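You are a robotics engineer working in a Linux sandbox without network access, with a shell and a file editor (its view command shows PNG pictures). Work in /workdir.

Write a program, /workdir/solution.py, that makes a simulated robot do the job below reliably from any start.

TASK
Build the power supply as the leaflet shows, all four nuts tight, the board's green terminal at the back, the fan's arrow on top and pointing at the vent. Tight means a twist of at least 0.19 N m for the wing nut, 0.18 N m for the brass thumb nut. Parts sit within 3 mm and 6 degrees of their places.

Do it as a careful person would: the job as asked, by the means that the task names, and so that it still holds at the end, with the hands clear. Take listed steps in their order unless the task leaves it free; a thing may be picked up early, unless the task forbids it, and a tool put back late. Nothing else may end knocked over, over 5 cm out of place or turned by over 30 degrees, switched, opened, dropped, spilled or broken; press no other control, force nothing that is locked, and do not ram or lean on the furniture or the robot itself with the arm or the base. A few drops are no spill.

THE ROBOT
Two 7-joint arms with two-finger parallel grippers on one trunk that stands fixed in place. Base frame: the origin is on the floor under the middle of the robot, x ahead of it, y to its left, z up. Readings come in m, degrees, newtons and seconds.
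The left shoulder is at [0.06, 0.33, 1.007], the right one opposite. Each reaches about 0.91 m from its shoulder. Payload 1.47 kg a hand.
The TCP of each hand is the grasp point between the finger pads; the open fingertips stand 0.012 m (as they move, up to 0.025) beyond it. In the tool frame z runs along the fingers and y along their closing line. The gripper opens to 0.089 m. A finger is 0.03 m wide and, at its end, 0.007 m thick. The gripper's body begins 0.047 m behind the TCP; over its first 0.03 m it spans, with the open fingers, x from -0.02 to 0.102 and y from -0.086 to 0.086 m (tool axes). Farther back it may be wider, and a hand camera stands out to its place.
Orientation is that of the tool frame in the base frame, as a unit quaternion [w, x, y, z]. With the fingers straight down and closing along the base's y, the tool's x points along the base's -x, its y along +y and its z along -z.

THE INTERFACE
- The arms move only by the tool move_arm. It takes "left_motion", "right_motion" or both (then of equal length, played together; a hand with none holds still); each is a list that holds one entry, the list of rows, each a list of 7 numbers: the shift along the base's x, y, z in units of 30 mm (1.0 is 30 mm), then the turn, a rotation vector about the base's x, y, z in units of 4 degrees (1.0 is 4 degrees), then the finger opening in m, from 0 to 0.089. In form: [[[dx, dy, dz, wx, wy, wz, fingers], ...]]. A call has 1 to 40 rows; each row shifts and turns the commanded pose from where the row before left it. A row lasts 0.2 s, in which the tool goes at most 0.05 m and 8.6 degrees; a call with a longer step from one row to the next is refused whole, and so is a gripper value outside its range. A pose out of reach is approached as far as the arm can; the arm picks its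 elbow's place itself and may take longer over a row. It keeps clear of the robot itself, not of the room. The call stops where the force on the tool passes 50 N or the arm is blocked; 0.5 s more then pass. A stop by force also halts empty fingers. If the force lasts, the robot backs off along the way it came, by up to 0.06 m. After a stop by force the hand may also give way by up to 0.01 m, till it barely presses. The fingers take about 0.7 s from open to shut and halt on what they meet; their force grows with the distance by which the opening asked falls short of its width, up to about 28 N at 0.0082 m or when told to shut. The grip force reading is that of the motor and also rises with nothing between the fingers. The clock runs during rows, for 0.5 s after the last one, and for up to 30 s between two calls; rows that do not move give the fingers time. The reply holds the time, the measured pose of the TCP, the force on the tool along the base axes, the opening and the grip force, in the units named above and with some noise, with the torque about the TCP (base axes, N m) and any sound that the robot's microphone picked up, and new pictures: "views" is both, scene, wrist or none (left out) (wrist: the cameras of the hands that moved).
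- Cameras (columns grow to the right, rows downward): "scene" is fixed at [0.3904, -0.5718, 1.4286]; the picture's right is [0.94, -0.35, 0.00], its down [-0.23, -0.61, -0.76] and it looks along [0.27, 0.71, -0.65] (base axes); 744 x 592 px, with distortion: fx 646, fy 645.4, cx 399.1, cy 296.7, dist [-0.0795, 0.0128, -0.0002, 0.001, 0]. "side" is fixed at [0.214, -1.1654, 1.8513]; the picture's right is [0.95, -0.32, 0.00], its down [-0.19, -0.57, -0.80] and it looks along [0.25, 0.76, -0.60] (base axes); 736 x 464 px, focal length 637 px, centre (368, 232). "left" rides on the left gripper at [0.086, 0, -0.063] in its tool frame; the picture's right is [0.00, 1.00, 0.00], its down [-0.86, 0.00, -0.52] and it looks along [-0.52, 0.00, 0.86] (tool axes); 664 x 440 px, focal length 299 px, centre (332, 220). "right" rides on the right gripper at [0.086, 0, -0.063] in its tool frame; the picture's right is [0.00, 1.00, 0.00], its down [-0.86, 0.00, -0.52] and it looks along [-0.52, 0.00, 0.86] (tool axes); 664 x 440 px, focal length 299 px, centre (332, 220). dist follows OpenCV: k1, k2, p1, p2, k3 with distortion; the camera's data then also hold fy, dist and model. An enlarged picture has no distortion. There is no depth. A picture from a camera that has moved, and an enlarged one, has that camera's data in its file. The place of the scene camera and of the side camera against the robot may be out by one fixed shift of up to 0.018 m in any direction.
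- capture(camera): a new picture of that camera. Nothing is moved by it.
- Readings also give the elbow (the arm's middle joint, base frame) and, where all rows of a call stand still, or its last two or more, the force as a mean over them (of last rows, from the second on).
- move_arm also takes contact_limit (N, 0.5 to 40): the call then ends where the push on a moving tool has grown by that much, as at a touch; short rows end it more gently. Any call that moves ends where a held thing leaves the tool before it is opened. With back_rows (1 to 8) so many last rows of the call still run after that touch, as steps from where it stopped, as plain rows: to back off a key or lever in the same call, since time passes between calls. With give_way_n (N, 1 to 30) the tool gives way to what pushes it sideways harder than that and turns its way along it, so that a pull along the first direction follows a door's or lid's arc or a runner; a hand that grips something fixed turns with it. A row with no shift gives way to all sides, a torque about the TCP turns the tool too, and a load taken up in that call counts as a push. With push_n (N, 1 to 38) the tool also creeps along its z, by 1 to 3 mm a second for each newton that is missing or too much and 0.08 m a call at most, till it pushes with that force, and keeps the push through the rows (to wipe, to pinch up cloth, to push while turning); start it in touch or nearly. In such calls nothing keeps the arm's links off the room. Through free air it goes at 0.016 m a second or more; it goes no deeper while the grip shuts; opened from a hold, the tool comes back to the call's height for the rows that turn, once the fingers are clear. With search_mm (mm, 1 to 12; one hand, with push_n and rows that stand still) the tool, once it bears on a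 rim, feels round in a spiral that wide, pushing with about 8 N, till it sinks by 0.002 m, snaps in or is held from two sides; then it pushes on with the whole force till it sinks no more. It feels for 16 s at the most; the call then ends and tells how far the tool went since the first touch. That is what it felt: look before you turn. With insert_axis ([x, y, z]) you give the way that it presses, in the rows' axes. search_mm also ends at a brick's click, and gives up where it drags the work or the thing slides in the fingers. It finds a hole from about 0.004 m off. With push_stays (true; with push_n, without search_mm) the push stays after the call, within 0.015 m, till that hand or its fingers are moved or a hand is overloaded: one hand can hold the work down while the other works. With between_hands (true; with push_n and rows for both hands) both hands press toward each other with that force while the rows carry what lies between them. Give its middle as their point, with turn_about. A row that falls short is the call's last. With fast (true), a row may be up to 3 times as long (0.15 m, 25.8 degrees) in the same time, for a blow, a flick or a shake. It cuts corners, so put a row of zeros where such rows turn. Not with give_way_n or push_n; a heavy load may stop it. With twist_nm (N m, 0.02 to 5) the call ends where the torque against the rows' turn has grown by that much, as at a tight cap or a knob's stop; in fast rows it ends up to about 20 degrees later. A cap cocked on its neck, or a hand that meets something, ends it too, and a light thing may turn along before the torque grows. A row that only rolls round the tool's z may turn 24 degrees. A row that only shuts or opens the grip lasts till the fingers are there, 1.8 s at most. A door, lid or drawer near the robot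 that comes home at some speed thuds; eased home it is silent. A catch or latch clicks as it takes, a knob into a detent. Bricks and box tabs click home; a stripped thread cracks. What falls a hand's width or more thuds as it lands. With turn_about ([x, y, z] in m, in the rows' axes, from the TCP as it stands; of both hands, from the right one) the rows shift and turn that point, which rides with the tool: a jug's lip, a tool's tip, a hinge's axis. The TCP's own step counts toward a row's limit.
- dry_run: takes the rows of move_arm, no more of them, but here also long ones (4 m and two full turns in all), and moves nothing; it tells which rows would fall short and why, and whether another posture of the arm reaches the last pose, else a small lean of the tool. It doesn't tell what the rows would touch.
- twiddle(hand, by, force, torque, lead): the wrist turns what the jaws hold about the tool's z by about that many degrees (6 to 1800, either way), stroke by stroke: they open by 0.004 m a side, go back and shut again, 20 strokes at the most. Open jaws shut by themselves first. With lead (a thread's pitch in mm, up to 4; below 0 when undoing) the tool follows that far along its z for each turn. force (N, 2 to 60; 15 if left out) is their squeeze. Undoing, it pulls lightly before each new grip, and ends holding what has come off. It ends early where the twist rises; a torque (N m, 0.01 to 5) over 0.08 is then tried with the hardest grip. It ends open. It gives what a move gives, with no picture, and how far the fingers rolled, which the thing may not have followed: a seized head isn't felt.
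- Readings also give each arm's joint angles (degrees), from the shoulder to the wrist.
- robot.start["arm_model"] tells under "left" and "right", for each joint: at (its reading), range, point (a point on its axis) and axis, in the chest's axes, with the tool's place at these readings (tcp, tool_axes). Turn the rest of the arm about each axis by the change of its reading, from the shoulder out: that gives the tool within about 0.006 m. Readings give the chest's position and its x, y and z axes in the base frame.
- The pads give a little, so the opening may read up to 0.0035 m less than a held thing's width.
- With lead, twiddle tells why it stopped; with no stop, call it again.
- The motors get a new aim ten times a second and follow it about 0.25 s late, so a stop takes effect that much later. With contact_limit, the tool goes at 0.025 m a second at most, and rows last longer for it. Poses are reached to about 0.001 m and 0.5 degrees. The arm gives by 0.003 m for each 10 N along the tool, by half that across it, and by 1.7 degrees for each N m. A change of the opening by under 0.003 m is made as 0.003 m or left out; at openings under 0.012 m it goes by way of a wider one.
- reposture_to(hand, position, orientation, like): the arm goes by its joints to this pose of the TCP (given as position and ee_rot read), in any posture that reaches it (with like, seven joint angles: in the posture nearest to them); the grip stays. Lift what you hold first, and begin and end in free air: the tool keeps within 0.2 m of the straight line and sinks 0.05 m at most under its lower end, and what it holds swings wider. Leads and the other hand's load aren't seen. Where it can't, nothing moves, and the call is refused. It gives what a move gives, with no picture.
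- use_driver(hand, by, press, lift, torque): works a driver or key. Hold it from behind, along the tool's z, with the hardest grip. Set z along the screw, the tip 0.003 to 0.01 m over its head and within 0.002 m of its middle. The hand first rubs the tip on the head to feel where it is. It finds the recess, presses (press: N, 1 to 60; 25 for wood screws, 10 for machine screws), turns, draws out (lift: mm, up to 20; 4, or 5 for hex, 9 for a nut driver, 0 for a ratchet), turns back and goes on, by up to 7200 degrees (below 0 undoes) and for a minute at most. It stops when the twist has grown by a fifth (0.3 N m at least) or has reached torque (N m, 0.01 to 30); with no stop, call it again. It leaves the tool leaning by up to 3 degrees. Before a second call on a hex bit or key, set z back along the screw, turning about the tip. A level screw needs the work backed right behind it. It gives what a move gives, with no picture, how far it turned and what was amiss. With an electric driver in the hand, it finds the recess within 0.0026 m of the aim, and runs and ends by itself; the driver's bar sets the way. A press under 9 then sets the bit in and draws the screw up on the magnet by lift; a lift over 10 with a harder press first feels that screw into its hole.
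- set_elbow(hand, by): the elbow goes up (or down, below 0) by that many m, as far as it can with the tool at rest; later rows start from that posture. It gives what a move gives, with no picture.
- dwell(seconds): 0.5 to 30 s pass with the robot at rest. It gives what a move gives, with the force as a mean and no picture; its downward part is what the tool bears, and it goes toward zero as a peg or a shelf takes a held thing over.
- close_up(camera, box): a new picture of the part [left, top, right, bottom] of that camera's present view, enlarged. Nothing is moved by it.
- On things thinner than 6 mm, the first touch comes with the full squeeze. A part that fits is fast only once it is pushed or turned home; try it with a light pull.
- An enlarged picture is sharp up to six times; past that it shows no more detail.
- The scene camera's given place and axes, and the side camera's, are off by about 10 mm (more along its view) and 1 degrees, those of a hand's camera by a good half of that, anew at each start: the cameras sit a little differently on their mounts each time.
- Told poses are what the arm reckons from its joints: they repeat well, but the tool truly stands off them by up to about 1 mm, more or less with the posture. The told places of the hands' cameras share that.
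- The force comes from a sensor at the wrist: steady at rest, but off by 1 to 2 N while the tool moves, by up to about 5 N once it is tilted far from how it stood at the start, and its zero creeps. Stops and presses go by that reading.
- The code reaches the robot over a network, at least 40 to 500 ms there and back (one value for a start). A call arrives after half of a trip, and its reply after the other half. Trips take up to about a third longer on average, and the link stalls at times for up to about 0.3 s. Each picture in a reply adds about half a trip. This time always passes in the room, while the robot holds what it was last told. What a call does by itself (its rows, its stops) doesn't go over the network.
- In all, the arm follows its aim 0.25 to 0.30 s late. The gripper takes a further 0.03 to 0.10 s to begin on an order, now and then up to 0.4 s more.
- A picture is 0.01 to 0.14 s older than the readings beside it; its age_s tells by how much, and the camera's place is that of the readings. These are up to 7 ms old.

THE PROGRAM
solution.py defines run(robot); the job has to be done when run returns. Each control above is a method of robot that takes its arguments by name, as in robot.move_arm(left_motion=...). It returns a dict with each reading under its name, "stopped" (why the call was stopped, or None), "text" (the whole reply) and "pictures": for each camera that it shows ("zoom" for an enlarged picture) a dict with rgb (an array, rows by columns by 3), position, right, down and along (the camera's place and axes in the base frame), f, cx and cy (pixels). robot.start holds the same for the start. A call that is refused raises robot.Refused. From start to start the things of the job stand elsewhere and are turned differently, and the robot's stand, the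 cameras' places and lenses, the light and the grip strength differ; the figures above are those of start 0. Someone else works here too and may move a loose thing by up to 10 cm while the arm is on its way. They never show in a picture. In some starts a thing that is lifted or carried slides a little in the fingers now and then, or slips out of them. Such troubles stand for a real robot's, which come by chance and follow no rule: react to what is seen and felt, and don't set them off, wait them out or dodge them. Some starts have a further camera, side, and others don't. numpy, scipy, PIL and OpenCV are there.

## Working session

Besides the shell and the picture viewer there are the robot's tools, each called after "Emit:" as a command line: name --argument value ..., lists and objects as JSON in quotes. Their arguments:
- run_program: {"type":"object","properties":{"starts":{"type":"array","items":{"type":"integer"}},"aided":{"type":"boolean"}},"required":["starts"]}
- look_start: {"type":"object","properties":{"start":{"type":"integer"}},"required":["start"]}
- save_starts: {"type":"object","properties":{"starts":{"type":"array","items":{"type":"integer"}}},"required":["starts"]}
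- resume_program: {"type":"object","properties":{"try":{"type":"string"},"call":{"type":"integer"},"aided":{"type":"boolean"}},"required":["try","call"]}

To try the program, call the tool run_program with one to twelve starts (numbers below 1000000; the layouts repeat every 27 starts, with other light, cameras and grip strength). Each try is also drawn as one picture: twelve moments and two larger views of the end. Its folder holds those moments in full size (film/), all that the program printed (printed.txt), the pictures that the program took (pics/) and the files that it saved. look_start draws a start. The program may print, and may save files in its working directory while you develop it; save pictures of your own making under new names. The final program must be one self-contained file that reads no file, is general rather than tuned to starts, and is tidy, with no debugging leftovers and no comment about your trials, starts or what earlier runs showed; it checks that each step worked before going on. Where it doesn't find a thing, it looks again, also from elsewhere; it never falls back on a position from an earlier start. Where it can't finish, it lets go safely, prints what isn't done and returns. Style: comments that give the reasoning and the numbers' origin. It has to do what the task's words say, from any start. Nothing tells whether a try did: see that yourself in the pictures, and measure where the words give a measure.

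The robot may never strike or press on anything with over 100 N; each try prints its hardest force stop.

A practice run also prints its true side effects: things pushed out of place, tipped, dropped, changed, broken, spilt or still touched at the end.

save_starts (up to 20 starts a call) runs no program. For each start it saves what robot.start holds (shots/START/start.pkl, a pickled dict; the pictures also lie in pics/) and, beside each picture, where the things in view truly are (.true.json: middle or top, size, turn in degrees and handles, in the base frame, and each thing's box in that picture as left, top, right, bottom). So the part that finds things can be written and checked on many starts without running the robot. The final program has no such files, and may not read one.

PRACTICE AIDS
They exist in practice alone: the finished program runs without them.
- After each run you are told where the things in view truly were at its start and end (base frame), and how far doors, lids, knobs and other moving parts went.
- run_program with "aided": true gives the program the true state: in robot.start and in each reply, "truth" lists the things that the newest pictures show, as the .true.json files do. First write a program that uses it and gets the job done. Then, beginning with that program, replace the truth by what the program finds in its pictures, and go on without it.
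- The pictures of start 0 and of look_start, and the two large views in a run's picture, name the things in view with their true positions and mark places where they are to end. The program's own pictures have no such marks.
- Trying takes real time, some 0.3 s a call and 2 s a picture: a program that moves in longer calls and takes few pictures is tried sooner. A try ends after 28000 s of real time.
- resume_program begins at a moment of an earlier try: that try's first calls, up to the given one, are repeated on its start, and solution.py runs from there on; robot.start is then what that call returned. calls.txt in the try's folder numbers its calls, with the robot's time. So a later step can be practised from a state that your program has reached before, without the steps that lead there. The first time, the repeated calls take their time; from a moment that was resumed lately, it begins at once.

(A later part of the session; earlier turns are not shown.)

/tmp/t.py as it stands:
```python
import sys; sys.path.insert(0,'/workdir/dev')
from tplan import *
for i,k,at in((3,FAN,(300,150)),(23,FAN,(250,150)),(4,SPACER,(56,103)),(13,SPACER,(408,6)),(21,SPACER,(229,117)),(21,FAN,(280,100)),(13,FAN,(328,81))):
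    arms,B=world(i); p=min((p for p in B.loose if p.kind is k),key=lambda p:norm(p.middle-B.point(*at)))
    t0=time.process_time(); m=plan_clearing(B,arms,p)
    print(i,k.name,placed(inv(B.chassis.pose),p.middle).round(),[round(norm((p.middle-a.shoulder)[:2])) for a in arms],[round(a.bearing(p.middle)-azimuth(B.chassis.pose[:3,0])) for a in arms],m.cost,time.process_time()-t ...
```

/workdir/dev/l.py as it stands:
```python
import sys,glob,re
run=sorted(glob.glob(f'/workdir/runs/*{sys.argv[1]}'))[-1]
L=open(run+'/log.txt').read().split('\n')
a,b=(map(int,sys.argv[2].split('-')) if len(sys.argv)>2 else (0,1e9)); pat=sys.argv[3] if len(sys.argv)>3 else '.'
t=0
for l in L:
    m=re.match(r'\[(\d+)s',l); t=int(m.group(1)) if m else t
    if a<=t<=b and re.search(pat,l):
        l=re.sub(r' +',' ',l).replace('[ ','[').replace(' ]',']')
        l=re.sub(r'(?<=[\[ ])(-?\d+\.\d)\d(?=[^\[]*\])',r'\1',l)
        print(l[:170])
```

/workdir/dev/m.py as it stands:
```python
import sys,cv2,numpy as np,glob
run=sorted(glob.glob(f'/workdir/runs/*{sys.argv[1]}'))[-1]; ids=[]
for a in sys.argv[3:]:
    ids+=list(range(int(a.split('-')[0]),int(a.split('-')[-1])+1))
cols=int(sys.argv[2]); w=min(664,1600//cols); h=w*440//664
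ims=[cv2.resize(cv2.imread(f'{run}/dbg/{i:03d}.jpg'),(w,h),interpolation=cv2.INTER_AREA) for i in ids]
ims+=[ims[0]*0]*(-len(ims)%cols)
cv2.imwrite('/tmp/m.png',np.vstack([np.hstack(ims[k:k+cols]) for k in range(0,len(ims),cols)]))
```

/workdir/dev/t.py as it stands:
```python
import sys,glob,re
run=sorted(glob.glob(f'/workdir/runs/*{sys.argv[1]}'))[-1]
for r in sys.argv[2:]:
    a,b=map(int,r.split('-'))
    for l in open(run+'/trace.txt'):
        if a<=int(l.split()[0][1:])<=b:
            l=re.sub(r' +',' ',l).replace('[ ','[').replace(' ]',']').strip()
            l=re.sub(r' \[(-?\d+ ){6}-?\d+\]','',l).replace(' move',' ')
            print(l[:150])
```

```bash
cd /workdir; python dev/l.py 018_start162 0-99999 'CHECKPOINT' | tail -4; python dev/l.py 018_start162 0-99999 | awk '/CHECKPOINT.*transformer/{n++} n>=2' | head -70 | cut -c1-160
```

```text
[874s c508 p74] CHECKPOINT 508 rubber pad
[933s c548 p83] CHECKPOINT 548 transformer
[977s c574 p86] CHECKPOINT 574 transformer
[1050s c628 p99] CHECKPOINT 628 steel disc
[977s c574 p86] CHECKPOINT 574 transformer
[977s c574 p86] plan steel disc left 2.28 final True give 3 grip [48.] [0.7] tilt 15 15 spare 170.43
[983s c578 p86] examine True steel disc 0.96 117.33 [-214.5 -40.1 3.6] tilt 0.42 11 TRUE[0.1 0.3 -0.4] t0 y-88.0
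[983s c578 p87] plan steel disc left 1.08 final True give 3 grip [48.] [0.7] tilt 15 15 spare 173.23
[991s c582 p87] lower [-0.1 0.1 -0.7] [0.1 -0.3 1.4] None
[993s c583 p87] take steel disc width 48.00 47.90 force [0.1 -0.5 1.7]
[998s c586 p87] TROUBLE the steel disc slipped out of the fingers
[998s c587 p87] seated steel disc 0.14 [0.0 -0.3 0.7] yaw -88.77 TRUE[-9.9 24.8 -0.9] t0 y-105.0
[1003s c591 p88] chassis 0.86 [0.5 0.2 0.6 0.0 0.0 -0.0]
[1003s c592 p88] seated steel disc 0.17 [0.0 0.0 5.2] yaw -113.16 TRUE[-10.2 25.3 -1.5] t0 y-105.0
[1005s c594 p89] chassis 0.77 [0.3 0.3 0.6 0.0 0.0 0.0]
[1005s c595 p89] seated steel disc 0.21 [0.1 0.3 1.2] yaw -92.44 TRUE[-10.4 25.7 -2.2] t0 y-105.0
[1007s c597 p90] chassis 0.80 [-0.0 -0.2 -1.1 -0. -0.0 -0.0]
[1007s c598 p90] seated steel disc 0.19 [0.3 -0.5 3.3] yaw -88.61 TRUE[-10.2 25.6 -0.9] t0 y-105.0
[1009s c601 p92] examine False steel disc 0.28 -18.44 [-202.8 -49.9 6.2] tilt 145.30 0 
[1009s c602 p93] examine False steel disc 0.62 37.98 [-246.5 102.5 -0.4] tilt 56.86 0 
[1009s c603 p94] examine False wing nut 0.49 11.00 [-152.4 -4.4 5.5] tilt 116.89 0 
[1009s c604 p95] examine False wing nut 0.20 -11.25 [114.8 63.9 5.8] tilt 118.07 0 
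[1009s c604 p96] plan steel disc left 2.32 final True give 3 grip [48.] [0.7] tilt 14 15 spare 167.84
[1023s c608 p96] examine True steel disc 0.93 110.96 [-315.4 -41.1 3.6] tilt 1.03 11 TRUE[0.2 0.3 -0.5] t0 y-88.0
[1023s c608 p97] plan steel disc left 1.03 final True give 3 grip [48.] [0.9] tilt 16 15 spare 178.82
[1030s c612 p97] lower [-0.0 0.0 0.1] [0. -0.4 1.3] None
[1032s c613 p97] take steel disc width 48.00 47.50 force [0.1 -0.2 1.1]
[1036s c616 p97] grip steel disc 0 0.87 0.87 [-0.6 0.2 1.] [-1.5 -0.5 -0.9]
[1036s c616 p98] held TRUE[-0.2 0.7 0.5] t1 y-96.0
[1036s c617 p98] chassis 0.89 [-0.1 0.1 0.2 -0.1 -0.0 -0.]
[1045s c623 p98] lower [0.1 0.7 0.6] [-0.1 -0.3 1.1] None
[1050s c628 p98] seated steel disc 0.86 [0.2 0.3 -0.0] yaw -88.03 TRUE[0.5 0.5 0.8] t4 y-95.0
[1050s c628 p99] CHECKPOINT 628 steel disc
[1052s c631 p100] examine False steel disc 0.30 -10.46 [-219.4 -43.0 11.2] tilt 125.95 0 
[1052s c632 p101] examine False steel disc 0.26 -25.22 [-299.0 -46.1 5.6] tilt 147.57 0 
[1052s c633 p102] examine False wing nut 0.29 -6.25 [-6.5 -16.5 40.6] tilt 116.83 0 
[1052s c634 p103] examine False wing nut 0.32 -2.12 [29.7 34.7 26.8] tilt 89.73 0 
[1064s c639 p105] examine False steel disc 0.27 -18.60 [-323.9 -130.7 13.7] tilt 68.68 0 
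[1064s c640 p106] examine False steel disc 0.28 -15.63 [-215.0 -46.1 8.1] tilt 43.56 0 
[1069s c643 p108] examine False steel disc 0.18 -36.13 [-211.1 -42.8 6.9] tilt 139.84 0 
[1069s c644 p109] examine False steel disc 0.30 -12.70 [-306.5 -51.8 6.2] tilt 35.77 0 
[1076s c649 p111] examine False steel disc 0.28 -18.31 [-220.3 -41.8 6.9] tilt 38.44 0 
[1076s c650 p112] examine False steel disc 0.27 -22.01 [-199.8 -131.6 6.5] tilt 144.43 0 
[1076s c651 p113] examine False wing nut 0.12 -12.71 [-147.3 -27.8 10.3] tilt 43.01 0 
[1076s c652 p114] examine False wing nut 0.17 -14.60 [56.2 -75.5 11.3] tilt 43.09 0 
[1089s c657 p116] examine False steel disc 0.42 5.38 [223.0 2.1 13.9] tilt 70.22 0 
[1089s c658 p117] examine False steel disc 0.80 19.44 [131.7 -200.2 13.6] tilt 88.99 0 
[1089s c659 p118] examine False wing nut 0.28 -7.90 [69.5 -66.9 18.1] tilt 118.37 0 
[1104s c666 p120] examine False steel disc 0.41 5.68 [205.1 -1.8 11.8] tilt 58.00 0 
[1104s c667 p121] examine False steel disc 0.18 -29.01 [396.7 -113.3 -1.5] tilt 56.39 0 
[1109s c670 p123] examine False steel disc 0.37 -1.15 [233.7 25.9 11.6] tilt 56.99 0 
[1109s c671 p124] examine False steel disc 0.48 3.40 [397.3 78.2 -0.1] tilt 75.77 0 
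[1109s c672 p125] examine False wing nut 0.55 2.71 [267.2 137.5 -9.9] tilt 169.44 0 
[1121s c677 p127] examine False steel disc 0.50 15.79 [215.8 7.2 13.7] tilt 69.69 0 
[1121s c678 p128] examine False steel disc 0.63 -3.02 [112.4 88.0 13.2] tilt 54.66 0 
[1121s c679 p129] examine False wing nut 0.29 -12.12 [129.3 16.3 15.8] tilt 105.01 0 
[1121s c680 p130] examine False wing nut 0.20 -3.79 [255.6 129.1 -10.1] tilt 43.02 0 
[1131s c683 p132] examine True fan 0.81 123.43 [261.5 138.3 14.8] tilt 13.87 0 TRUE[0.4 0.6 -0.3] t13 y80.0
[1131s c684 p133] examine False fan 0.41 17.70 [207.3 6.2 21.4] tilt 3.72 0 
[1131s c685 p134] examine False fan 0.25 -20.58 [175.9 146.9 -11.3] tilt 89.95 0 
[1131s c686 p135] examine False wing nut 0.23 -9.35 [135.2 -48.0 20.5] tilt 117.80 0 
[1131s c687 p136] examine False wing nut 0.22 -14.80 [96.9 -0.7 24.2] tilt 0.81 0 
[1144s c692 p138] examine False fan 0.26 -17.09 [188.3 20.1 0.8] tilt 90.03 0 
[1144s c693 p139] examine False fan 0.30 -5.28 [409.1 4.2 20.5] tilt 0.19 0 
[1144s c694 p140] examine False wing nut 0.20 -0.99 [264.7 134.2 -12.5] tilt 0.00 0 
[1151s c697 p142] examine False fan 0.34 1.23 [180.5 23.2 21.0] tilt 1.58 0 
[1156s c702 p144] examine False fan 0.26 -18.17 [190.4 11.3 1.3] tilt 89.24 0 
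[1156s c703 p145] examine False fan 0.35 0.46 [226.4 -272.6 -11.0] tilt 92.53 0 
[1156s c704 p146] examine True wing nut 0.85 77.33 [-36.1 -115.6 -2.0] tilt 89.95 0 TRUE[-0.4 0.2 -0.2] t90 y-81.0
[1170s c711 p148] examine False steel disc 0.15 -34.27 [-303.5 -37.9 3.3] tilt 0.38 11 
[1170s c712 p149] examine False fan 0.33 -1.65 [-351.5 -173.0 1.8] tilt 90.50 0 
[1170s c713 p150] examine False wing nut 0.08 -16.10 [-144.9 -20.1 9.1] tilt 179.97 0 
[1170s c714 p151] examine True wing nut 0.88 81.20 [-145.8 -171.6 -1.9] tilt 90.33 0 TRUE[-0.8 0.8 -0.3] t90 y-118.0
[1170s c715 p152] examine False wing nut 0.26 -10.49 [3.0 -29.6 40.1] tilt 0.02 0 
```

```bash
cd /workdir; python dev/l.py 018_start188 0-99999 | awk '/CHECKPOINT.*transformer/{n++} n>=2' | head -64 | cut -c1-160
```

```text
[1334s c766 p166] CHECKPOINT 766 transformer
[1334s c766 p166] plan steel disc left 2.29 final True give 3 grip [48.] [0.7] tilt 15 15 spare 148.09
[1341s c770 p166] examine True steel disc 0.95 114.61 [-214.5 -45.0 -7.0] tilt 0.28 0 TRUE[3.9 -2.3 10.9] t0 y-103.0
[1341s c770 p167] plan steel disc left 4.16 final True give 3 grip [48.] [2.8] tilt 0 0 spare 86.68
[1350s c774 p167] lower [0.4 0.2 0.2] [-0.4 0.7 0.4] None
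[1351s c775 p167] take steel disc width 48.00 47.20 force [-0.4 0.7 0.5]
[1356s c778 p167] grip steel disc 17 0.92 0.73 [2.9 0.2 -8.7] [0.8 -1.3 -0.0]
[1356s c778 p168] held TRUE[0.9 -1.2 2.1] t1 y-128.0
[1356s c779 p168] chassis 0.75 [0.9 2.5 -0.0 0.0 0.0 0.]
[1367s c785 p168] lower [-0.0 0.3 0.0] [-0.4 0.5 0.4] None
[1373s c790 p168] examine True steel disc 0.93 100.93 [-216.1 -43.5 3.6] tilt 2.03 11 TRUE[-0.2 -1. 0.1] t0 y-103.0
[1378s c794 p169] chassis 0.84 [-0.9 -2.3 0.1 -0.0 0.0 -0.0]
[1378s c795 p169] seated steel disc 0.16 [0.0 -0. 3.2] yaw -87.25 TRUE[-15.4 120.5 -32.5] t0 y-103.0
[1380s c797 p170] chassis 0.75 [-0.6 0.1 0.2 0.0 0.0 0.0]
[1380s c798 p170] seated steel disc 0.15 [-0.0 0.0 1.0] yaw -110.65 TRUE[-15.5 119.8 -32.8] t0 y-103.0
[1383s c800 p171] chassis 0.86 [0.7 -0.5 -0.5 -0.0 -0.0 -0.0]
[1383s c801 p171] seated steel disc 0.15 [-0.2 -0.0 0.5] yaw -103.65 TRUE[-15. 120.4 -32.1] t0 y-103.0
[1383s c801 p172] plan steel disc left 2.32 final True give 3 grip [48.] [0.7] tilt 17 15 spare 149.83
[1389s c805 p172] examine True steel disc 0.93 112.37 [-215.7 -40.7 4.1] tilt 0.48 11 TRUE[-0.4 -1.4 -0.4] t0 y-103.0
[1389s c805 p173] plan steel disc left 1.38 final True give 3 grip [48.] [0.7] tilt 15 15 spare 143.20
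[1400s c812 p173] lower [0.3 -0.4 -0.0] [-1.3 0.3 0.2] None
[1401s c813 p173] take steel disc width 48.00 48.00 force [-1.4 0.2 0.3]
[1406s c816 p173] grip steel disc 0 0.91 0.91 [-0.5 -0.0 0.7] [-0.5 -0.6 -0.3]
[1406s c816 p174] held TRUE[-1. -1.7 0.4] t1 y-146.0
[1406s c817 p174] chassis 0.92 [-0.2 0.2 -0.1 -0.0 -0.0 0.0]
[1412s c820 p174] lower [0.3 -0.3 0.2] [-1.4 0.7 0.6] None
[1418s c825 p174] seated steel disc 0.91 [0.3 0.1 -1.5] yaw -106.17 TRUE[-0.3 -1.8 0.1] t0 y-147.0
[1418s c825 p175] CHECKPOINT 825 steel disc
[1418s c825 p175] plan steel disc left 2.58 final True give 3 grip [48.] [0.9] tilt 13 15 spare 136.93
[1424s c829 p175] examine True steel disc 0.94 113.76 [-312.5 -45.2 -6.5] tilt 0.29 0 TRUE[4.6 -0.1 10.7] t0 y-103.0
[1424s c829 p176] plan steel disc left 4.30 final True give 3 grip [48.] [2.6] tilt 0 0 spare 92.33
[1436s c836 p176] lower [-0.4 -0.0 -0.6] [-0.7 0.6 0.1] None
[1438s c837 p176] take steel disc width 48.00 47.60 force [-1.1 0.7 1.]
[1443s c840 p176] grip steel disc 9 0.85 0.63 [2.4 0.2 -6.0] [-0.2 0.6 -0.0]
[1443s c840 p177] held TRUE[2.2 -2.5 5.] t0 y-155.0
[1443s c841 p177] chassis 0.68 [0.1 -0.2 0.5 0.0 0.0 0.0]
[1452s c847 p178] lower [0.8 -0.1 -0.3] [-0.6 0.7 -0.1] None
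[1455s c850 p178] grip steel disc 11 0.95 0.89 [2.6 -0.2 -4.1] [0.3 -1.0 -0.]
[1455s c850 p179] held TRUE[-1. -1. 0.2] t1 y-155.0
[1455s c851 p179] chassis 0.67 [0.3 0.1 -0.0 0.0 0.0 -0.]
[1467s c855 p180] lower [0.4 0.1 -0.0] [-0.6 0.9 0.4] None
[1472s c860 p180] examine True steel disc 0.89 92.21 [-313.6 -43.7 -4.0] tilt 2.06 0 TRUE[4.4 0.5 7.4] t0 y-103.0
[1479s c864 p181] chassis 0.93 [-0.8 0.4 -0.2 -0.0 -0.0 -0.0]
[1479s c865 p181] seated steel disc 0.07 [-0.2 0.2 2.8] yaw -100.91 TRUE[16.3 74.1 -0.2] t0 y-147.0
[1482s c867 p182] chassis 0.83 [-0.1 -0.3 0.2 0.0 0.0 -0.0]
[1482s c868 p182] seated steel disc 0.21 [0.0 0.1 -0.0] yaw -102.75 TRUE[16.6 73.9 -0.4] t0 y-147.0
[1484s c870 p183] chassis 0.89 [0.7 -0.3 -0.1 -0.0 -0.0 -0.0]
[1484s c871 p183] seated steel disc 0.20 [0.2 -0.1 2.0] yaw -102.14 TRUE[17.1 74.5 -0.2] t0 y-147.0
[1484s c871 p184] plan steel disc left 4.18 final True give 3 grip [48.] [0.9] tilt 16 15 spare 148.29
[1491s c875 p184] examine True steel disc 0.94 113.24 [-316.0 -40.2 4.0] tilt 0.64 11 TRUE[-0. -1.3 -0.3] t0 y-103.0
[1491s c875 p185] plan steel disc left 1.28 final True give 3 grip [48.] [0.9] tilt 16 15 spare 144.63
[1500s c880 p185] lower [0.4 -0.0 0.4] [-1.1 0.7 0.3] None
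[1502s c881 p185] take steel disc width 48.00 0.00 force [-3.2 -0.6 7.7]
[1508s c886 p186] TROUBLE the fingers missed the steel disc
[1514s c890 p186] chassis 0.92 [-0.4 0.5 -0.0 0.0 0.0 0.0]
[1514s c891 p186] seated steel disc 0.12 [-0.3 0.1 2.9] yaw -103.61 TRUE[16.5 74.2 -0.2] t0 y-147.0
[1516s c893 p187] chassis 0.80 [-0.2 -0. 0.1 0.0 0. -0.0]
[1516s c894 p187] seated steel disc 0.21 [0.0 0.1 -0.0] yaw -112.36 TRUE[16.5 74. -0.3] t0 y-147.0
[1519s c896 p188] chassis 0.90 [0.9 -0.5 0.0 -0.0 0. -0.0]
[1519s c897 p188] seated steel disc 0.22 [0.1 -0.2 2.2] yaw -102.47 TRUE[17.2 74.8 -0.3] t0 y-147.0
[1519s c897 p189] plan steel disc left 2.54 final True give 3 grip [48.] [0.9] tilt 16 15 spare 144.63
[1525s c901 p189] examine False steel disc 0.22 -24.77 [-305.3 -39.5 4.6] tilt 148.96 0 
[1528s c903 p190] examine False steel disc 0.10 -47.74 [-312.1 -38.0 6.9] tilt 142.02 0 
[1528s c903 p191] TROUBLE the steel disc is not where it was
```

```bash
cd /workdir; python dev/l.py 018_start188 1528-1900 'plan|take|lower|examine True|TROUBLE|grip' | head -30 | cut -c1-160; python dev/l.py 018_start188 0-1340 'TROUBLE|SURVEY|CHECK' | cut -c1-200; python dev/m.py 018_start188 4 166 172 175 180 184 185 188 189
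```

```text
[1528s c903 p191] TROUBLE the steel disc is not where it was
[1531s c906 p192] examine True steel disc 0.89 109.13 [-251.6 8.0 -7.0] tilt 1.48 0 TRUE[-0.9 -1.5 -0.4] t0 y-115.0
[1531s c908 p195] plan steel disc left 5.32 final True give 3 grip [48.] [2.8] tilt -1 0 spare 45.63
[1541s c912 p195] examine True steel disc 0.81 85.04 [-250.4 7.8 -6.9] tilt 1.59 0 TRUE[-0.5 -0.4 -0.6] t0 y-115.0
[1541s c912 p196] plan steel disc left 4.60 final True give 3 grip [48.] [2.8] tilt 2 0 spare 41.85
[1553s c919 p196] lower [0.3 -0.2 0.0] [-1.1 0.7 0.5] None
[1555s c920 p196] take steel disc width 48.00 0.00 force [-0.8 0. 4.]
[1561s c925 p197] TROUBLE the fingers missed the steel disc
[1572s c936 p200] plan steel disc left 5.22 final True give 3 grip [48.] [2.6] tilt 1 0 spare 48.92
[1580s c940 p200] examine True steel disc 0.92 103.43 [-250.2 7.7 -7.2] tilt 2.17 0 TRUE[-0.4 -1. -0.2] t0 y-115.0
[1580s c940 p201] plan steel disc left 4.43 final True give 3 grip [48.] [2.8] tilt 2 0 spare 44.39
[1588s c944 p201] lower [-0.1 0.6 -0.7] [-0.7 0.9 0.3] None
[1590s c945 p201] take steel disc width 48.00 0.00 force [-0.4 0.8 5.8]
[1596s c950 p202] TROUBLE the fingers missed the steel disc
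[1608s c961 p205] plan steel disc left 5.74 final True give 3 grip [48.] [2.8] tilt 2 0 spare 44.39
[1616s c965 p205] examine True steel disc 0.91 101.61 [-247.2 8.5 -7.1] tilt 2.04 0 TRUE[-0.6 -1.8 -0.2] t0 y-119.0
[1616s c965 p206] plan steel disc left 4.03 final True give 3 grip [48.] [2.6] tilt 2 0 spare 51.93
[1627s c972 p206] lower [0.2 -0.3 0.1] [-0.6 0.7 0.5] None
[1629s c973 p206] take steel disc width 48.00 0.00 force [-0.6 0.7 5.2]
[1636s c978 p207] TROUBLE the fingers missed the steel disc
[1646s c989 p210] plan steel disc left 5.22 final True give 3 grip [48.] [2.6] tilt 2 0 spare 51.93
[1652s c993 p210] examine True steel disc 0.90 100.83 [-247.2 8.4 -6.9] tilt 1.77 0 TRUE[-0.5 -1.7 -0.5] t0 y-118.0
[1652s c993 p211] plan steel disc left 3.65 final True give 3 grip [48.] [2.8] tilt 2 0 spare 59.67
[1661s c998 p211] lower [0.2 0.2 0.0] [-0.6 0.9 0.2] None
[1663s c999 p211] take steel disc width 48.00 0.00 force [-0.7 1.3 4.5]
[1669s c1004 p212] TROUBLE the fingers missed the steel disc
[1680s c1015 p215] plan steel disc left 5.13 final True give 3 grip [48.] [2.8] tilt 2 0 spare 59.67
[1688s c1019 p215] examine True steel disc 0.85 94.75 [-246.8 9.3 -7.0] tilt 1.39 0 TRUE[-1.4 -1.1 -0.5] t0 y-118.0
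[1688s c1019 p216] plan steel disc left 3.64 final True give 3 grip [48.] [2.8] tilt 1 0 spare 56.84
[1696s c1023 p216] lower [-0.0 -0.0 -0.8] [-0.4 0.7 0.3] None
[151s c77 p43] SURVEY (boa0.93 fan0.92 rub0.89 rub0.91 spa0.98 spa0.99 spa0.99 ste0.79 ste0.96 thu0.83 thu0.87 tra0.72 tra0.73 win0.71 win0.89)
[274s c135 p81] SURVEY (boa0.93 fan0.92 rub0.89 rub0.91 spa0.98 spa0.99 spa0.99 ste0.79 ste0.96 thu0.83 thu0.87 tra0.72 tra0.73 win0.83 win0.89)
[274s c135 p81] CHECKPOINT 135 survey
[323s c162 p84] CHECKPOINT 162 spacer
[364s c188 p87] CHECKPOINT 188 spacer
[527s c300 p102] CHECKPOINT 300 spacer
[609s c336 p120] TROUBLE the spacer slipped out of the fingers
[674s c375 p131] CHECKPOINT 375 spacer
[709s c397 p134] CHECKPOINT 397 board
[752s c425 p137] CHECKPOINT 425 thumb nut
[938s c532 p141] TROUBLE the thumb nut slipped out of the fingers
[1020s c584 p152] CHECKPOINT 584 thumb nut
[1199s c687 p157] CHECKPOINT 687 rubber pad
[1244s c713 p160] CHECKPOINT 713 rubber pad
[1288s c740 p163] CHECKPOINT 740 transformer
[1334s c766 p166] CHECKPOINT 766 transformer
```

View /tmp/m.png

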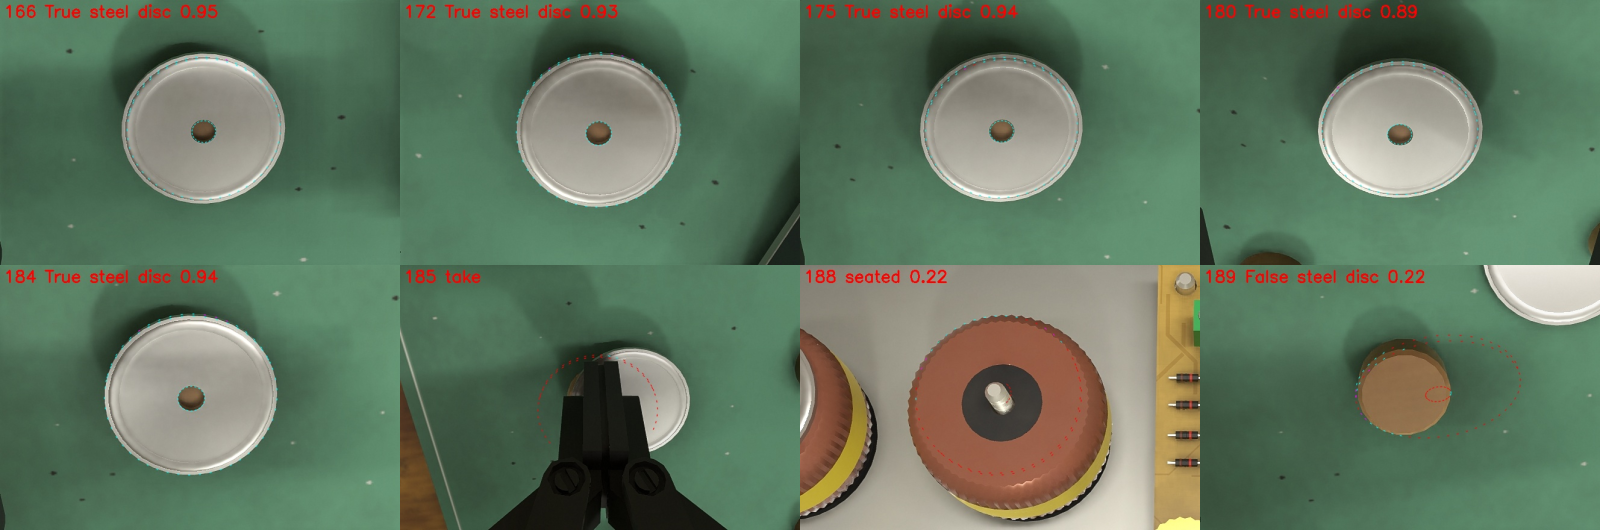

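```bash
cd /workdir; sed -n 98,253p src/f_bench.py; grep -n -A4 'def fingertip' src/*.py; grep -n -A6 'def washer_shape' src/b_models.py
```

```text
        return [body for body in (self.chassis, *self.fitted, *self.loose) if body is not without]

    def screens(self, without=None):
        return [(body.shape, body.pose) for body in self.bodies(without) + self.leaflet]

    def relief(self, bodies, fixtures=True):
        solids = [placed(self.pose, MAT), placed(self.chassis.pose, TRAY)]
        solids += [placed(body.pose, solid) for body in bodies for solid in body.shape.solids]
        if fixtures:
            # The sloping leaflet is mapped as a flight of steps.
            solids += self.pedestals + [placed(sheet.pose, box((-215, 215), (0.577 * z - 12, 300), (z,)))
                                        for sheet in self.leaflet for z in range(10, 270, 10)]
        return Relief(self.pose, solids)

    def follow_chassis(self, views):
        """Moves the chassis, with all that is fitted, to where these views (the first a wide one) show it.

        That takes out the arm's error in this posture, and the chassis also slides under a push of some 6 N.
        Returns the motion, or None if the views don't show the chassis.
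        """
        known = self.chassis.pose
        level = frame((*known[:2, 3], FLOOR_Z), azimuth(known[:, 0]) * Z)

        def best_of(poses, reaches):
            trials = [Estimate(pose, (2, 2, 0.3), (0.04, 0.04, 0.3), CHASSIS) for pose in poses]
            for trial in trials:
                fit([trial], [(trial, view) for view in views], reaches)
                trial.share = agreement(trial, views)[0]
            return max(trials, key=lambda trial: trial.share + 0.02 * (trial is trials[0]))

        # A wall's edges lie 3 mm apart and can be mistaken for each other, so start from all round.
        best = best_of([frame(shift) @ level for shift in ((0, 0, 0), *ring(2, 0, corners=4))], (2, 1.2, 0.7))
        if best.share < 0.6:
            slid = slide(CHASSIS, [level @ frame(turn=yaw * Z) for yaw in range(-21, 22, 3)], views[0], 110)
            best = best_of([best.pose] + [pose for _, pose in slid[:3]], (8, 4, 2, 1.2, 0.7))
        log('chassis', best.share, pv(inv(known) @ best.pose))  #DEV
        snap(views[0], [best], f'chassis {best.share:.2f}') if best.share < 0.7 else None  #DEV
        if best.share < 0.45:
            return None
        motion = best.pose @ inv(known)
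        for body in (self.chassis, *self.fitted):
            body.pose = motion @ body.pose
        return motion

    def oddities(self, view, large):
        """A grid of points on the bench, and how much the colours round each suggest a large or a small part."""
        grid = placed(self.pose, np.mgrid[-510:490:2, -243:230:2, :1].T[0])
        ground = self.relief([], fixtures=False).height(grid)
        grid[..., 2] = ground + 3
        pixels = view.project(grid)[0].astype(np.float32)
        colours = np.log(cv2.remap(cv2.GaussianBlur(np.float32(view.rgb), (3, 3), 0), pixels, None, 1) + 8)
        # Shadows change the shade much and the hue little.
        shade = colours.mean(-1, keepdims=True)
        looks = (colours - shade) / 0.25 + shade / 1.2
        clear = view.inside(pixels) & (cv2.remap(self.covered(view, large), pixels, None, cv2.INTER_NEAREST) == 0)
        usual = np.zeros_like(looks)
        for level in np.unique(ground[clear]):
            usual[ground == level] = np.median(looks[clear & (ground == level)], axis=0)
        if large:
            odd = np.clip(norm(looks - usual, axis=-1) - 0.5, 0, 1)
        else:
            # The mat's edges and lines run along the grid, so they blend in with their row or with their column.
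            looks[~clear] = usual[~clear]
            near = [np.median([np.roll(looks, step, axis) for step in range(-20, 21, 4)], axis=0) for axis in (0, 1)]
            odd = np.clip(norm(looks - near, axis=-1).min(0) - 0.15, 0, 1)
        return grid, cv2.GaussianBlur(odd * clear, (0, 0), 8 if large else 2.5)

    def covered(self, view, large):
        """The pixels taken up by the fingers and by things that are known; a pedestal may bear a large part."""
        mask = np.zeros(view.rgb.shape[:2], np.uint8)
        solids = [placed(pose, solid) for shape, pose in view.screens[:1] + self.screens() for solid in shape.solids]
        for corners in solids + self.pedestals * (not large):
            cv2.fillConvexPoly(mask, cv2.convexHull(view.project(corners)[0].clip(-9e3, 9e3).astype(np.int32)), 1)
        return cv2.dilate(mask, np.ones((9, 9)))

    @staticmethod
    def trials(view, point, kind, span, ground, anyhow):
        """The likeliest ways for a part of this kind to lie near the point: in one of its rests, or anyhow."""
        round_about = ring(kind.shape.radius + span / 2, 0)
        heights = ground.height(point + round_about)
        low, high = heights.min(), np.percentile(heights, 85)
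        attitudes = kind.all_round(kind.rests, 15)
        # On level ground only its place and yaw are free; at a step it may also be tipped downhill.
        level = dict(shift=(4, 4, 0.5), turn=(0.7, 0.7, 15))
        ways = [(z, raised, attitudes, level) for z in {low, high} for raised in {0, kind.pedestal}]
        if high > low:
            axis = np.cross((heights - heights.mean()) @ round_about, Z)
            tipped = [frame(turn=axis / norm(axis) * tip) @ attitude for tip in (17, 34) for attitude in attitudes]
            ways.append((low, 0, tipped, dict(foot=low)))
        if anyhow:
            foot = float(ground.height(point, -4))
            rests = itertools.product(range(18, 180, 18), range(0, 360 // (kind.fold or 360), 20))
            ways = [(foot, 0, kind.all_round(rests, 20), dict(foot=foot))]
        for z, raised, attitudes, traits in ways:
            spot = view.on_level(view.project(point)[0], z + raised + 3) - 3 * Z
            found = slide(kind.shape, [standing(kind.shape, attitude, spot) for attitude in attitudes], view, span)
            yield from (Part(kind, pose, raised=raised, **traits) for _, pose in found[:min(2 + len(found) // 12, 40)])

    def recognise(self, view, point, kinds, span, guesses=(), anyhow=False):
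        """The part, of one of these kinds, that best explains the picture near the point; None if none does."""
        ground = self.relief([self.chassis, *self.fitted], fixtures=False)
        trials = [*guesses] + [part for kind in kinds for part in self.trials(view, point, kind, span, ground, anyhow)]
        for count, reaches in ((None, (2.5, 1.2)), (5, (1.5, 0.8, 0.4))):
            trials = trials[:count]
            for part in trials:
                # One picture tells distance poorly, so move the part along its line of sight till it rests.
                ray = part.middle - view.camera[:3, 3]
                part.prior = part.pose = frame(ray / abs(ray[2]) * np.clip(ground.gap(part), -15, 15)) @ part.pose
                fit([part], [(part, view)], reaches)
                part.share, length = agreement(part, [view])
                # Chance confirms about a third of any outline; what is confirmed beyond that is evidence.
                doubt = 0.33 + 0.02 * abs(ground.gap(part))
                if part.foot is not None:
                    # A tipped pose can be bent to fit anything, so it has to do better and reach the lower ground.
                    doubt += 0.04 + 0.02 * abs(placed(part.pose, part.shape.points)[:, 2].min() - part.foot)
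                part.evidence = (part.share - doubt) * length
            trials.sort(key=lambda part: -part.evidence)
        self.last_trials = trials  #DEV
        best = trials[0] if trials and trials[0].share > 0.5 else None
        # What is half hidden is easily taken for something else.
        if not best or view.shows(best.shape.points, best.shape, best.pose).mean() < 0.55:
            return None
        # A part that is seen just where it is known to lie needs less proof.
        needed = 0.7 if any(norm(guess.middle - best.middle) < 2 for guess in guesses) else 1.4
        return best if best.evidence > needed * best.shape.radius and weakest_agreement(best, view) > 0.44 else None

    def add(self, part):
        """Notes a loose part, unless something better known is in that place. Returns whether it was noted."""
        def near(others):
            return [other for other in others
                    if norm(other.middle - part.middle) < 0.6 * max(other.shape.radius, part.shape.radius)]

        rivals = near(self.loose)
        if (any(other.kind is part.kind for other in near(self.fitted))
                or any(other.kind is not part.kind and other.evidence > part.evidence for other in rivals)):
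            return False
        self.loose = [other for other in self.loose if other not in rivals] + [part]
        if part.raised:
            # The pedestal stays behind as an obstacle. It is hidden under the part, so a little smaller.
            plate = placed(part.pose, part.shape.solids[0] * (0.8, 0.8, 0))
            self.pedestals = [other for other in self.pedestals if norm(other.mean(0) - plate.mean(0)) > 15]
            self.pedestals.append(np.vstack([plate, plate - part.raised * Z]))
        return True

    def forget(self, part):
        """Strikes a loose part off, noting where to look for it first."""
        self.loose.remove(part)
        self.lost.append((part.kind, part.middle))

    def missing(self, kind):
        """How many of the kit's parts of this kind are not accounted for."""
        return KIT[kind] - sum(part.kind is kind for part in self.loose + self.fitted)

    def doubtful(self):
        """The loose parts whose outline may be a chance pattern, the worst first."""
        return sorted((part for part in self.loose if part.share < 0.76), key=lambda part: part.share)
src/b_models.py:79:def fingertip(opening):
src/b_models.py-80-    """How far the tips stand beyond the TCP: they swing on 55 mm links, from 12 mm open to 25 mm shut."""
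src/b_models.py-81-    return np.sqrt(55 ** 2 - (opening / 2 - 9) ** 2) - 30.4
src/b_models.py-82-
src/b_models.py-83-
33:def washer_shape(radius, height, hole):
34-    return Shape([lathe([(radius, 0), (radius, height)], corners=24 + 12 * int(radius / 12))],
35-                 outlines=holes(hole, height), step=radius / 7)
36-
37-
38-def thumb_nut_shape():
39-    collar, head = lathe([(7.5, 0), (7.5, 4.5)], corners=24), lathe([(11.9, 4), (11.9, 14)])
```

```bash
cd /workdir; python dev/m.py 018_start162 3 87 88 91 ; cat dev/ck.py; cat dev/b16.py
```

```text
import sys; sys.path.insert(0,'/workdir/dev')
from lib import *
import lib
exec(open('/workdir/dev/debug.py').read().split('def _named')[1].split('START=')[0].join(['def _named','']),vars(lib))
lib._D=SimpleNamespace()
_restore=lib.restore; lib.checkpoint=lib.log
def ck(run,n=None):
    run=sorted(glob.glob(f'/workdir/runs/*{run}'))[-1]
    p=f'{run}/ck/{n}.pkl' if n else sorted(glob.glob(f'{run}/ck/*.pkl'),key=os.path.getmtime)[-1]
    return _restore(p,None)
def show(B,extra=()):
    m=B.relief(B.bodies()).maps[0]; im=cv2.applyColorMap(np.uint8(np.clip((m-735)*3,0,255)),cv2.COLORMAP_TURBO)
    R=B.relief([])
    for p in extra:
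        for c in R.cells(np.atleast_2d(p)): cv2.circle(im,tuple(map(int,c)),1,(255,255,255),-1)
    cv2.imwrite('/tmp/m.png',im[::-1][250:750,200:1200])
def listing(B):
    for p in B.loose: print(p.kind.name,placed(inv(B.chassis.pose),p.middle).round(1),'tilt',round(angle_between(Z,p.pose[:3,2]),1),'yaw',round(azimuth((inv(B.chassis.pose)@p.pose)[:,0])),p.raised,round(getattr(p,'share',0),2))
PARTS={}
OVER=()
```

View /tmp/m.png

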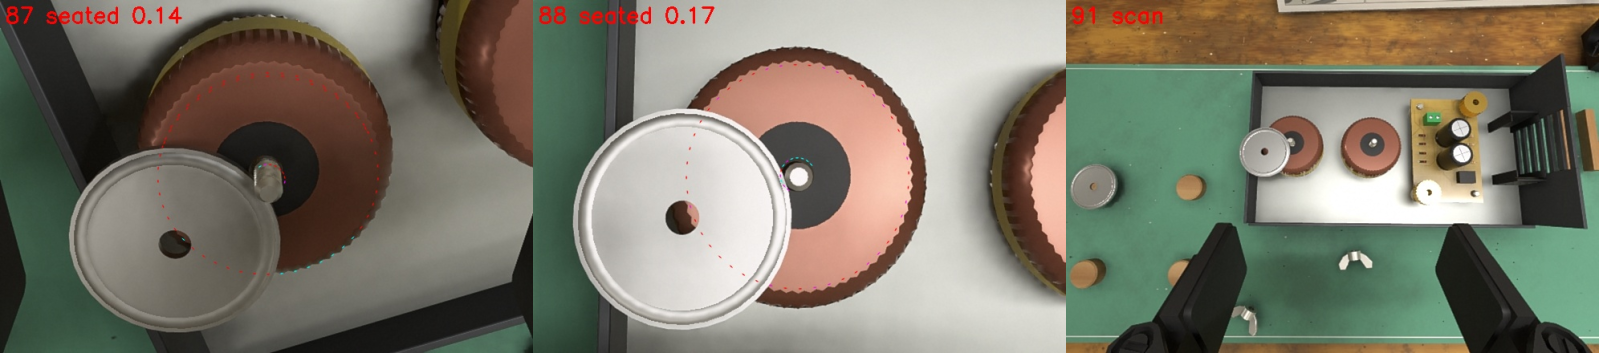

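```bash
cd /workdir; rm -rf /tmp/src18; cp -r src /tmp/src18; python dev/l.py 018_start164 0-9999 | grep -B6 -A6 refused | cut -c1-170; sed -n 1,221p src/d_arm.py | sed -n 25,135p
```

```text
[676s c376 p81] CHECKPOINT 376 thumb nut
[676s c376 p81] strokes left 120 4.37 tilt 0 angle 0
[678s c378 p81] chassis 0.87 [0.1 0.1 0.5 0.0 -0.0 -0.0]
[678s c379 p81] seated thumb nut 0.86 [-0.2 0.0 5.2] yaw -86.35 TRUE[-0. 0.3 5.8] t0 y6.0
[678s c379 p82] strokes left 120 5.20 tilt 0 angle 0
[687s c383 p82] lower [0.6 0.3 0.1] [0.2 -0.8 0.4] None
[694s c389 p82] TROUBLE a move was refused: row 1 steps farther than a row can; nothing moved
[694s c389 p82] strokes right 120 4.87 tilt -15 angle 0
[706s c395 p82] chassis 0.80 [-1.5 -0.0 1.7 -0.0 0.1 0.4]
[706s c396 p82] seated thumb nut 0.86 [-0.3 -0.3 5.] yaw -86.75 TRUE[-0.1 -0.9 4.1] t0 y6.0
[706s c396 p83] strokes right 120 4.53 tilt 0 angle 0
[715s c400 p83] lower [-0. 0.2 -0.1] [0.3 0. -0.1] None
[878s c499 p83] tighten thumb nut grip 28.7 23.30 height -1.00 max 0.24 n 63 2 3 0 1 1 1 2 2 1 1 1 2 1 1 2 2 1 2 0 -3 2 1 4 17 19 20 17 24 22 20 21 19 17 12 13 6 8 5 -1 6
    """The tool with its camera on the side of this azimuth, and its fingers tipped toward that side."""
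    return frame(turn=(0, 0, heading)) @ frame(turn=(0, -tilt, 0)) @ DOWN


class Arm:
    """One arm with its hand and camera."""

    def __init__(self, robot, side):
        self.robot, self.side, self.reading = robot, side, robot.start
        model = robot.start['arm_model'][side]
        chest = np.eye(4)
        chest[:3, :3], chest[:3, 3] = np.transpose(robot.start['chest axes']), robot.start['chest position']
        self.zero, self.limits = np.array(model['at']), np.array(model['range'])
        self.pivots = 1000 * placed(chest, model['point'])
        self.axes = np.array(model['axis']) @ chest[:3, :3].T
        self.axes /= norm(self.axes, axis=1)[:, None]
        self.zero_tool = frame(1000 * placed(chest, model['tcp']))
        self.zero_tool[:3, :3] = Rotation.from_matrix(chest[:3, :3] @ np.transpose(model['tool_axes'])).as_matrix()
        self.shoulder = self.pivots[0]
        self.aim, self.opening = self.pose, OPEN
        # The description allows the camera about 6 mm and 0.6 degrees of error on its mount.
        self.mount = Estimate(CAMERA_MOUNT, 6, 0.6)

    # Readings

    def read(self, name):
        return np.array(self.reading[f'{self.side}_{name}'])

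    @property
    def pose(self):
        return frame(1000 * self.read('position'), Rotation.from_quat(np.roll(self.read('ee_rot'), -1)).as_rotvec(True))

    @property
    def width(self):
        return 1000 * float(self.read('gripper_width'))

    @property
    def twist(self):
        """The torque about the vertical, from its share along the tool, which the force's error doesn't spoil."""
        return self.read('torque') @ self.pose[:3, 2] / self.pose[2, 2]

    # Kinematics

    def chain(self, joints):
        """Tool poses, joint places and joint axes for a stack of joint angles."""
        motion = np.tile(np.eye(4), (len(joints), 1, 1))
        pivots, axes = [], []
        for pivot, axis, angles in zip(self.pivots, self.axes, (joints - self.zero).T):
            pivots.append(motion[:, :3, :3] @ pivot + motion[:, :3, 3])
            axes.append(motion[:, :3, :3] @ axis)
            motion[:, :3, :3] = motion[:, :3, :3] @ Rotation.from_rotvec(np.outer(angles, axis), True).as_matrix()
            motion[:, :3, 3] = pivots[-1] - motion[:, :3, :3] @ pivot
        return motion @ self.zero_tool, np.stack(pivots, 1), np.stack(axes, 1)

    def solve(self, poses):
        """Joint angles with the elbow up for a stack of tool poses, and whether each is a sound posture."""
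        joints = np.tile([0., 15, 0, 95, 0, 60, 0], (len(poses), 1))
        ahead = self.chain(joints[:1])[0][0, :3, 3] - self.shoulder
        wrists = poses[:, :3, 3] - 247 * poses[:, :3, 2] - self.shoulder
        joints[:, 0] = (azimuth(wrists) - azimuth(ahead)) * np.sign(self.axes[0, 2])
        tools, _, axes = self.chain(joints)
        have, want = tools[:, :3, 0], poses[:, :3, 0]
        joints[:, 6] = np.degrees(np.arctan2((np.cross(have, want) * axes[:, 6]).sum(1), (have * want).sum(1)))
        # The joints that swing the elbow aside are used sparingly.
        freedom = np.array([1, 1, 0.3, 1, 0.7, 1, 1])
        for _ in range(30):
            tools, pivots, axes = self.chain(joints)
            miss = np.c_[poses[:, :3, 3] - tools[:, :3, 3], 250 * np.radians(turn_of(poses @ inv(tools)))]
            slopes = np.concatenate([np.cross(axes, tools[:, None, :3, 3] - pivots), 250 * axes], 2) * freedom[:, None]
            damping = (10 + 0.3 * (miss ** 2).sum(1))[:, None, None] * np.eye(6)
            step = slopes @ np.linalg.solve(slopes.transpose(0, 2, 1) @ slopes + damping, miss[..., None])
            joints = wrapped(joints + np.degrees(step[..., 0]) * freedom)
            joints[:, 3] = np.maximum(joints[:, 3], 28)
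        # Straight moves let the elbow wander, which needs spare travel; a straight wrist would flip over.
        spare = np.minimum(joints - self.limits[:, 0], self.limits[:, 1] - joints)
        return joints, (norm(miss, axis=1) < 1) & (spare.min(1) > 15) & (joints[:, 5] > 12)

    def spare_reach(self, poses):
        """How much further the arm could stretch: 645 mm to a wrist that lies 247 mm back and 76 mm aside."""
        way = poses[..., :3, 3] - self.shoulder
        along = (way * poses[..., :3, 2]).sum(-1)
        aside = np.sqrt(np.maximum((way ** 2).sum(-1) - along ** 2, 0))
        return 645 - np.hypot(along - 247, aside - 76)

    def bearing(self, points):
        return azimuth(points - self.shoulder)

    def lean_and_spin(self, poses):
        """The tool's lean from straight down (a rotation vector), and its camera's azimuth less the arm's."""
        pivot = np.cross(-Z, poses[..., :3, 2])
        lean = pivot * (angle_between(-Z, poses[..., :3, 2]) / (norm(pivot, axis=-1) + 1e-9))[..., None]
        side = Rotation.from_rotvec(-lean, degrees=True).apply(np.array(poses[..., :3, 0]))
        return lean, wrapped(azimuth(side) - self.bearing(poses[..., :3, 3]))

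    def way(self, start, goal, step=45, turn=7.5):
        """Poses along the straight line, turning the way round that keeps the last joint off its stop."""
        ends = np.array([start, goal])
        leans, spins = self.lean_and_spin(ends)
        places = ends[:, :3, 3]
        headings = spins + self.bearing(places)
        angle = np.hypot(norm(leans[1] - leans[0]), headings[1] - headings[0])
        count = int(np.ceil(max(norm(places[1] - places[0]) / step, angle / turn, 1)))
        shares = [np.array([1 - i / count, i / count]) for i in range(1, count + 1)]
        return [frame(s @ places, s @ leans) @ aimed(s @ headings, 0) for s in shares]

    # Controls

    def call(self, control, **arguments):
        try:
            self.reading = getattr(self.robot, control)(**arguments)
        except self.robot.Refused as refusal:
```

```bash
cd /workdir; sed -n 135,221p src/d_arm.py; python dev/t.py 018_start164 384-390 | cut -c1-330
```

```text
        except self.robot.Refused as refusal:
            self.aim = self.pose
            raise Trouble(f'a move was refused: {refusal}') from None
        trace(self, control, arguments)  #DEV
        if self.reading['stopped']:
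            self.aim = self.pose
        return self.reading['stopped']

    def play(self, poses, openings=None, **limits):
        """Goes through the poses, a row each. Returns why it was stopped, or None."""
        openings = np.broadcast_to(self.opening if openings is None else openings, len(poses))
        for first in range(0, len(poses), 40):
            rows = []
            for pose, self.opening in zip(poses[first:first + 40], openings[first:]):
                shift, turn = pose[:3, 3] - self.aim[:3, 3], turn_of(pose @ inv(self.aim))
                rows.append([float(v) for v in (*shift / 30, *turn / 4, self.opening / 1000)])
                self.aim = pose.copy()
            if stopped := self.call('move_arm', **{f'{self.side}_motion': [rows]}, **limits):
                return stopped
        return None

    def glide(self, goal, opening=None, step=45, rest=0, **limits):
        return self.play(self.way(self.aim, goal, step) + [goal] * rest, opening, **limits)

    def shift(self, by, **details):
        return self.glide(frame(by) @ self.aim, **details)

    def settle(self, goal):
        """Takes out what is left of the arm's error, which its readings show."""
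        for _ in range(3):
            miss = goal[:3, 3] - self.pose[:3, 3]
            if not 0.5 < norm(miss) < 5:
                break
            self.aim = frame(-0.7 * miss) @ goal
            self.glide(goal, rest=1)

    def grip(self, opening):
        self.play([self.aim] * 2, opening)

    def swing(self, goal):
        """Goes by the joints, which also brings the elbow back up. Returns whether it got there."""
        like = self.solve(goal[None])[0][0]
        orientation = np.roll(Rotation.from_matrix(goal[:3, :3]).as_quat(), 1)
        try:
            stopped = self.call('reposture_to', hand=self.side, position=(goal[:3, 3] / 1000).tolist(),
                                orientation=orientation.tolist(), like=like.tolist())
        except Trouble:
            return False
        if not stopped:
            self.aim = goal.copy()
        return not stopped

    def at(self, goal, within=3):
        return norm(self.pose[:3, 3] - goal[:3, 3]) < within and norm(turn_of(inv(goal) @ self.pose)) < 2

    def look(self, *targets, screens=()):
        """One picture for each target: None for the whole view, or (point, radius) for an enlarged one."""
        # The tool truly stands up to a millimetre off its reading, alike for all pictures from one place.
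        slack = Estimate(np.eye(4), 0.5, 0.1)
        views = []
        for target in targets:
            if target is None:
                picture = self.robot.capture(camera=self.side)['pictures'][self.side]
            else:
                x, y, depth = placed(inv(self.pose @ self.mount.pose), target[0])
                size = np.array([332, 220])
                half = size * np.clip(299 * target[1] / depth / 220, 1 / 6, 1)
                centre = np.clip(size + 299 * np.array([x, y]) / depth, half, 2 * size - half)
                window = np.r_[centre - half, centre + half].round().astype(int).tolist()
                picture = self.robot.close_up(camera=self.side, box=window)['pictures']['zoom']
            # The picture tells the hand's turn more finely than the rounded quaternion does.
            turn = Rotation.from_matrix(np.c_[picture['right'], picture['down'], picture['along']]).as_matrix()
            tool = self.pose
            tool[:3, :3] = turn @ CAMERA_MOUNT[:3, :3].T
            views.append(View(picture, tool, slack, self.mount, [(fingers(round(self.width)), tool), *screens]))
            views[-1].hand, views[-1].width = self.side, self.width  #DEV
        return views

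    def vantage(self, target, distance, spin=0, tilts=(39, 30, 50, 20, 60)):
        """A pose within reach that shows the target just over the fingers; a tilt of 39 looks straight down."""
        sight = CAMERA_MOUNT @ frame(turn=(8, 0, 0))
        for back, tilt, turn in itertools.product((1, 1.3), tilts, (spin, spin / 2)):
            pose = aimed(self.bearing(target) + turn, tilt)
            pose = frame(target - placed(pose @ sight, (0, 0, distance * back))) @ pose
            if self.spare_reach(pose) > 10 and self.solve(pose[None])[1][0]:
                return pose
        return None
c384 688.5 l  2 [598. -39.6 810.] err [0.5 0.7 0.3] w24.1 g27.8 F [-1.4 0.9 0.8] T [0.14 0.04 0.01]
c386 690.1 l  2 [598.2 -40. 810.2] err [0.2 -0.4 0.2] w31.8 g0.1 F [0.3 -0.8 0.4] T [0.11 0.04 0.]
c387 691.5 l  3 [597.8 -39.9 830.6] err [-0.2 -0.3 0.6] w31.8 g0.1 F [0.1 -0.8 0.1] T [0.12 0.01 -0.01]
c388 692.8 l  2 [597.8 -40.1 850.2] err [-0.2 -0.5 0.2] w31.8 g0.1 F [0.4 -0.6 0.3] T [0.09 0.04 -0.01]
c389 694.4 l  2 [598. -40.1 850.4] err [-0. -0.5 0.4] w88.4 g0.1 F [0.3 -0.6 0.2] T [0.08 0.03 -0.01]
c390 696.3 l  4 [597.8 -40.4 950.4] err [-0.2 -0.8 0.4] w88.4 g0.0 F [0.2 -0.7 0.1] T [0.09 0.01 0.01]
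```

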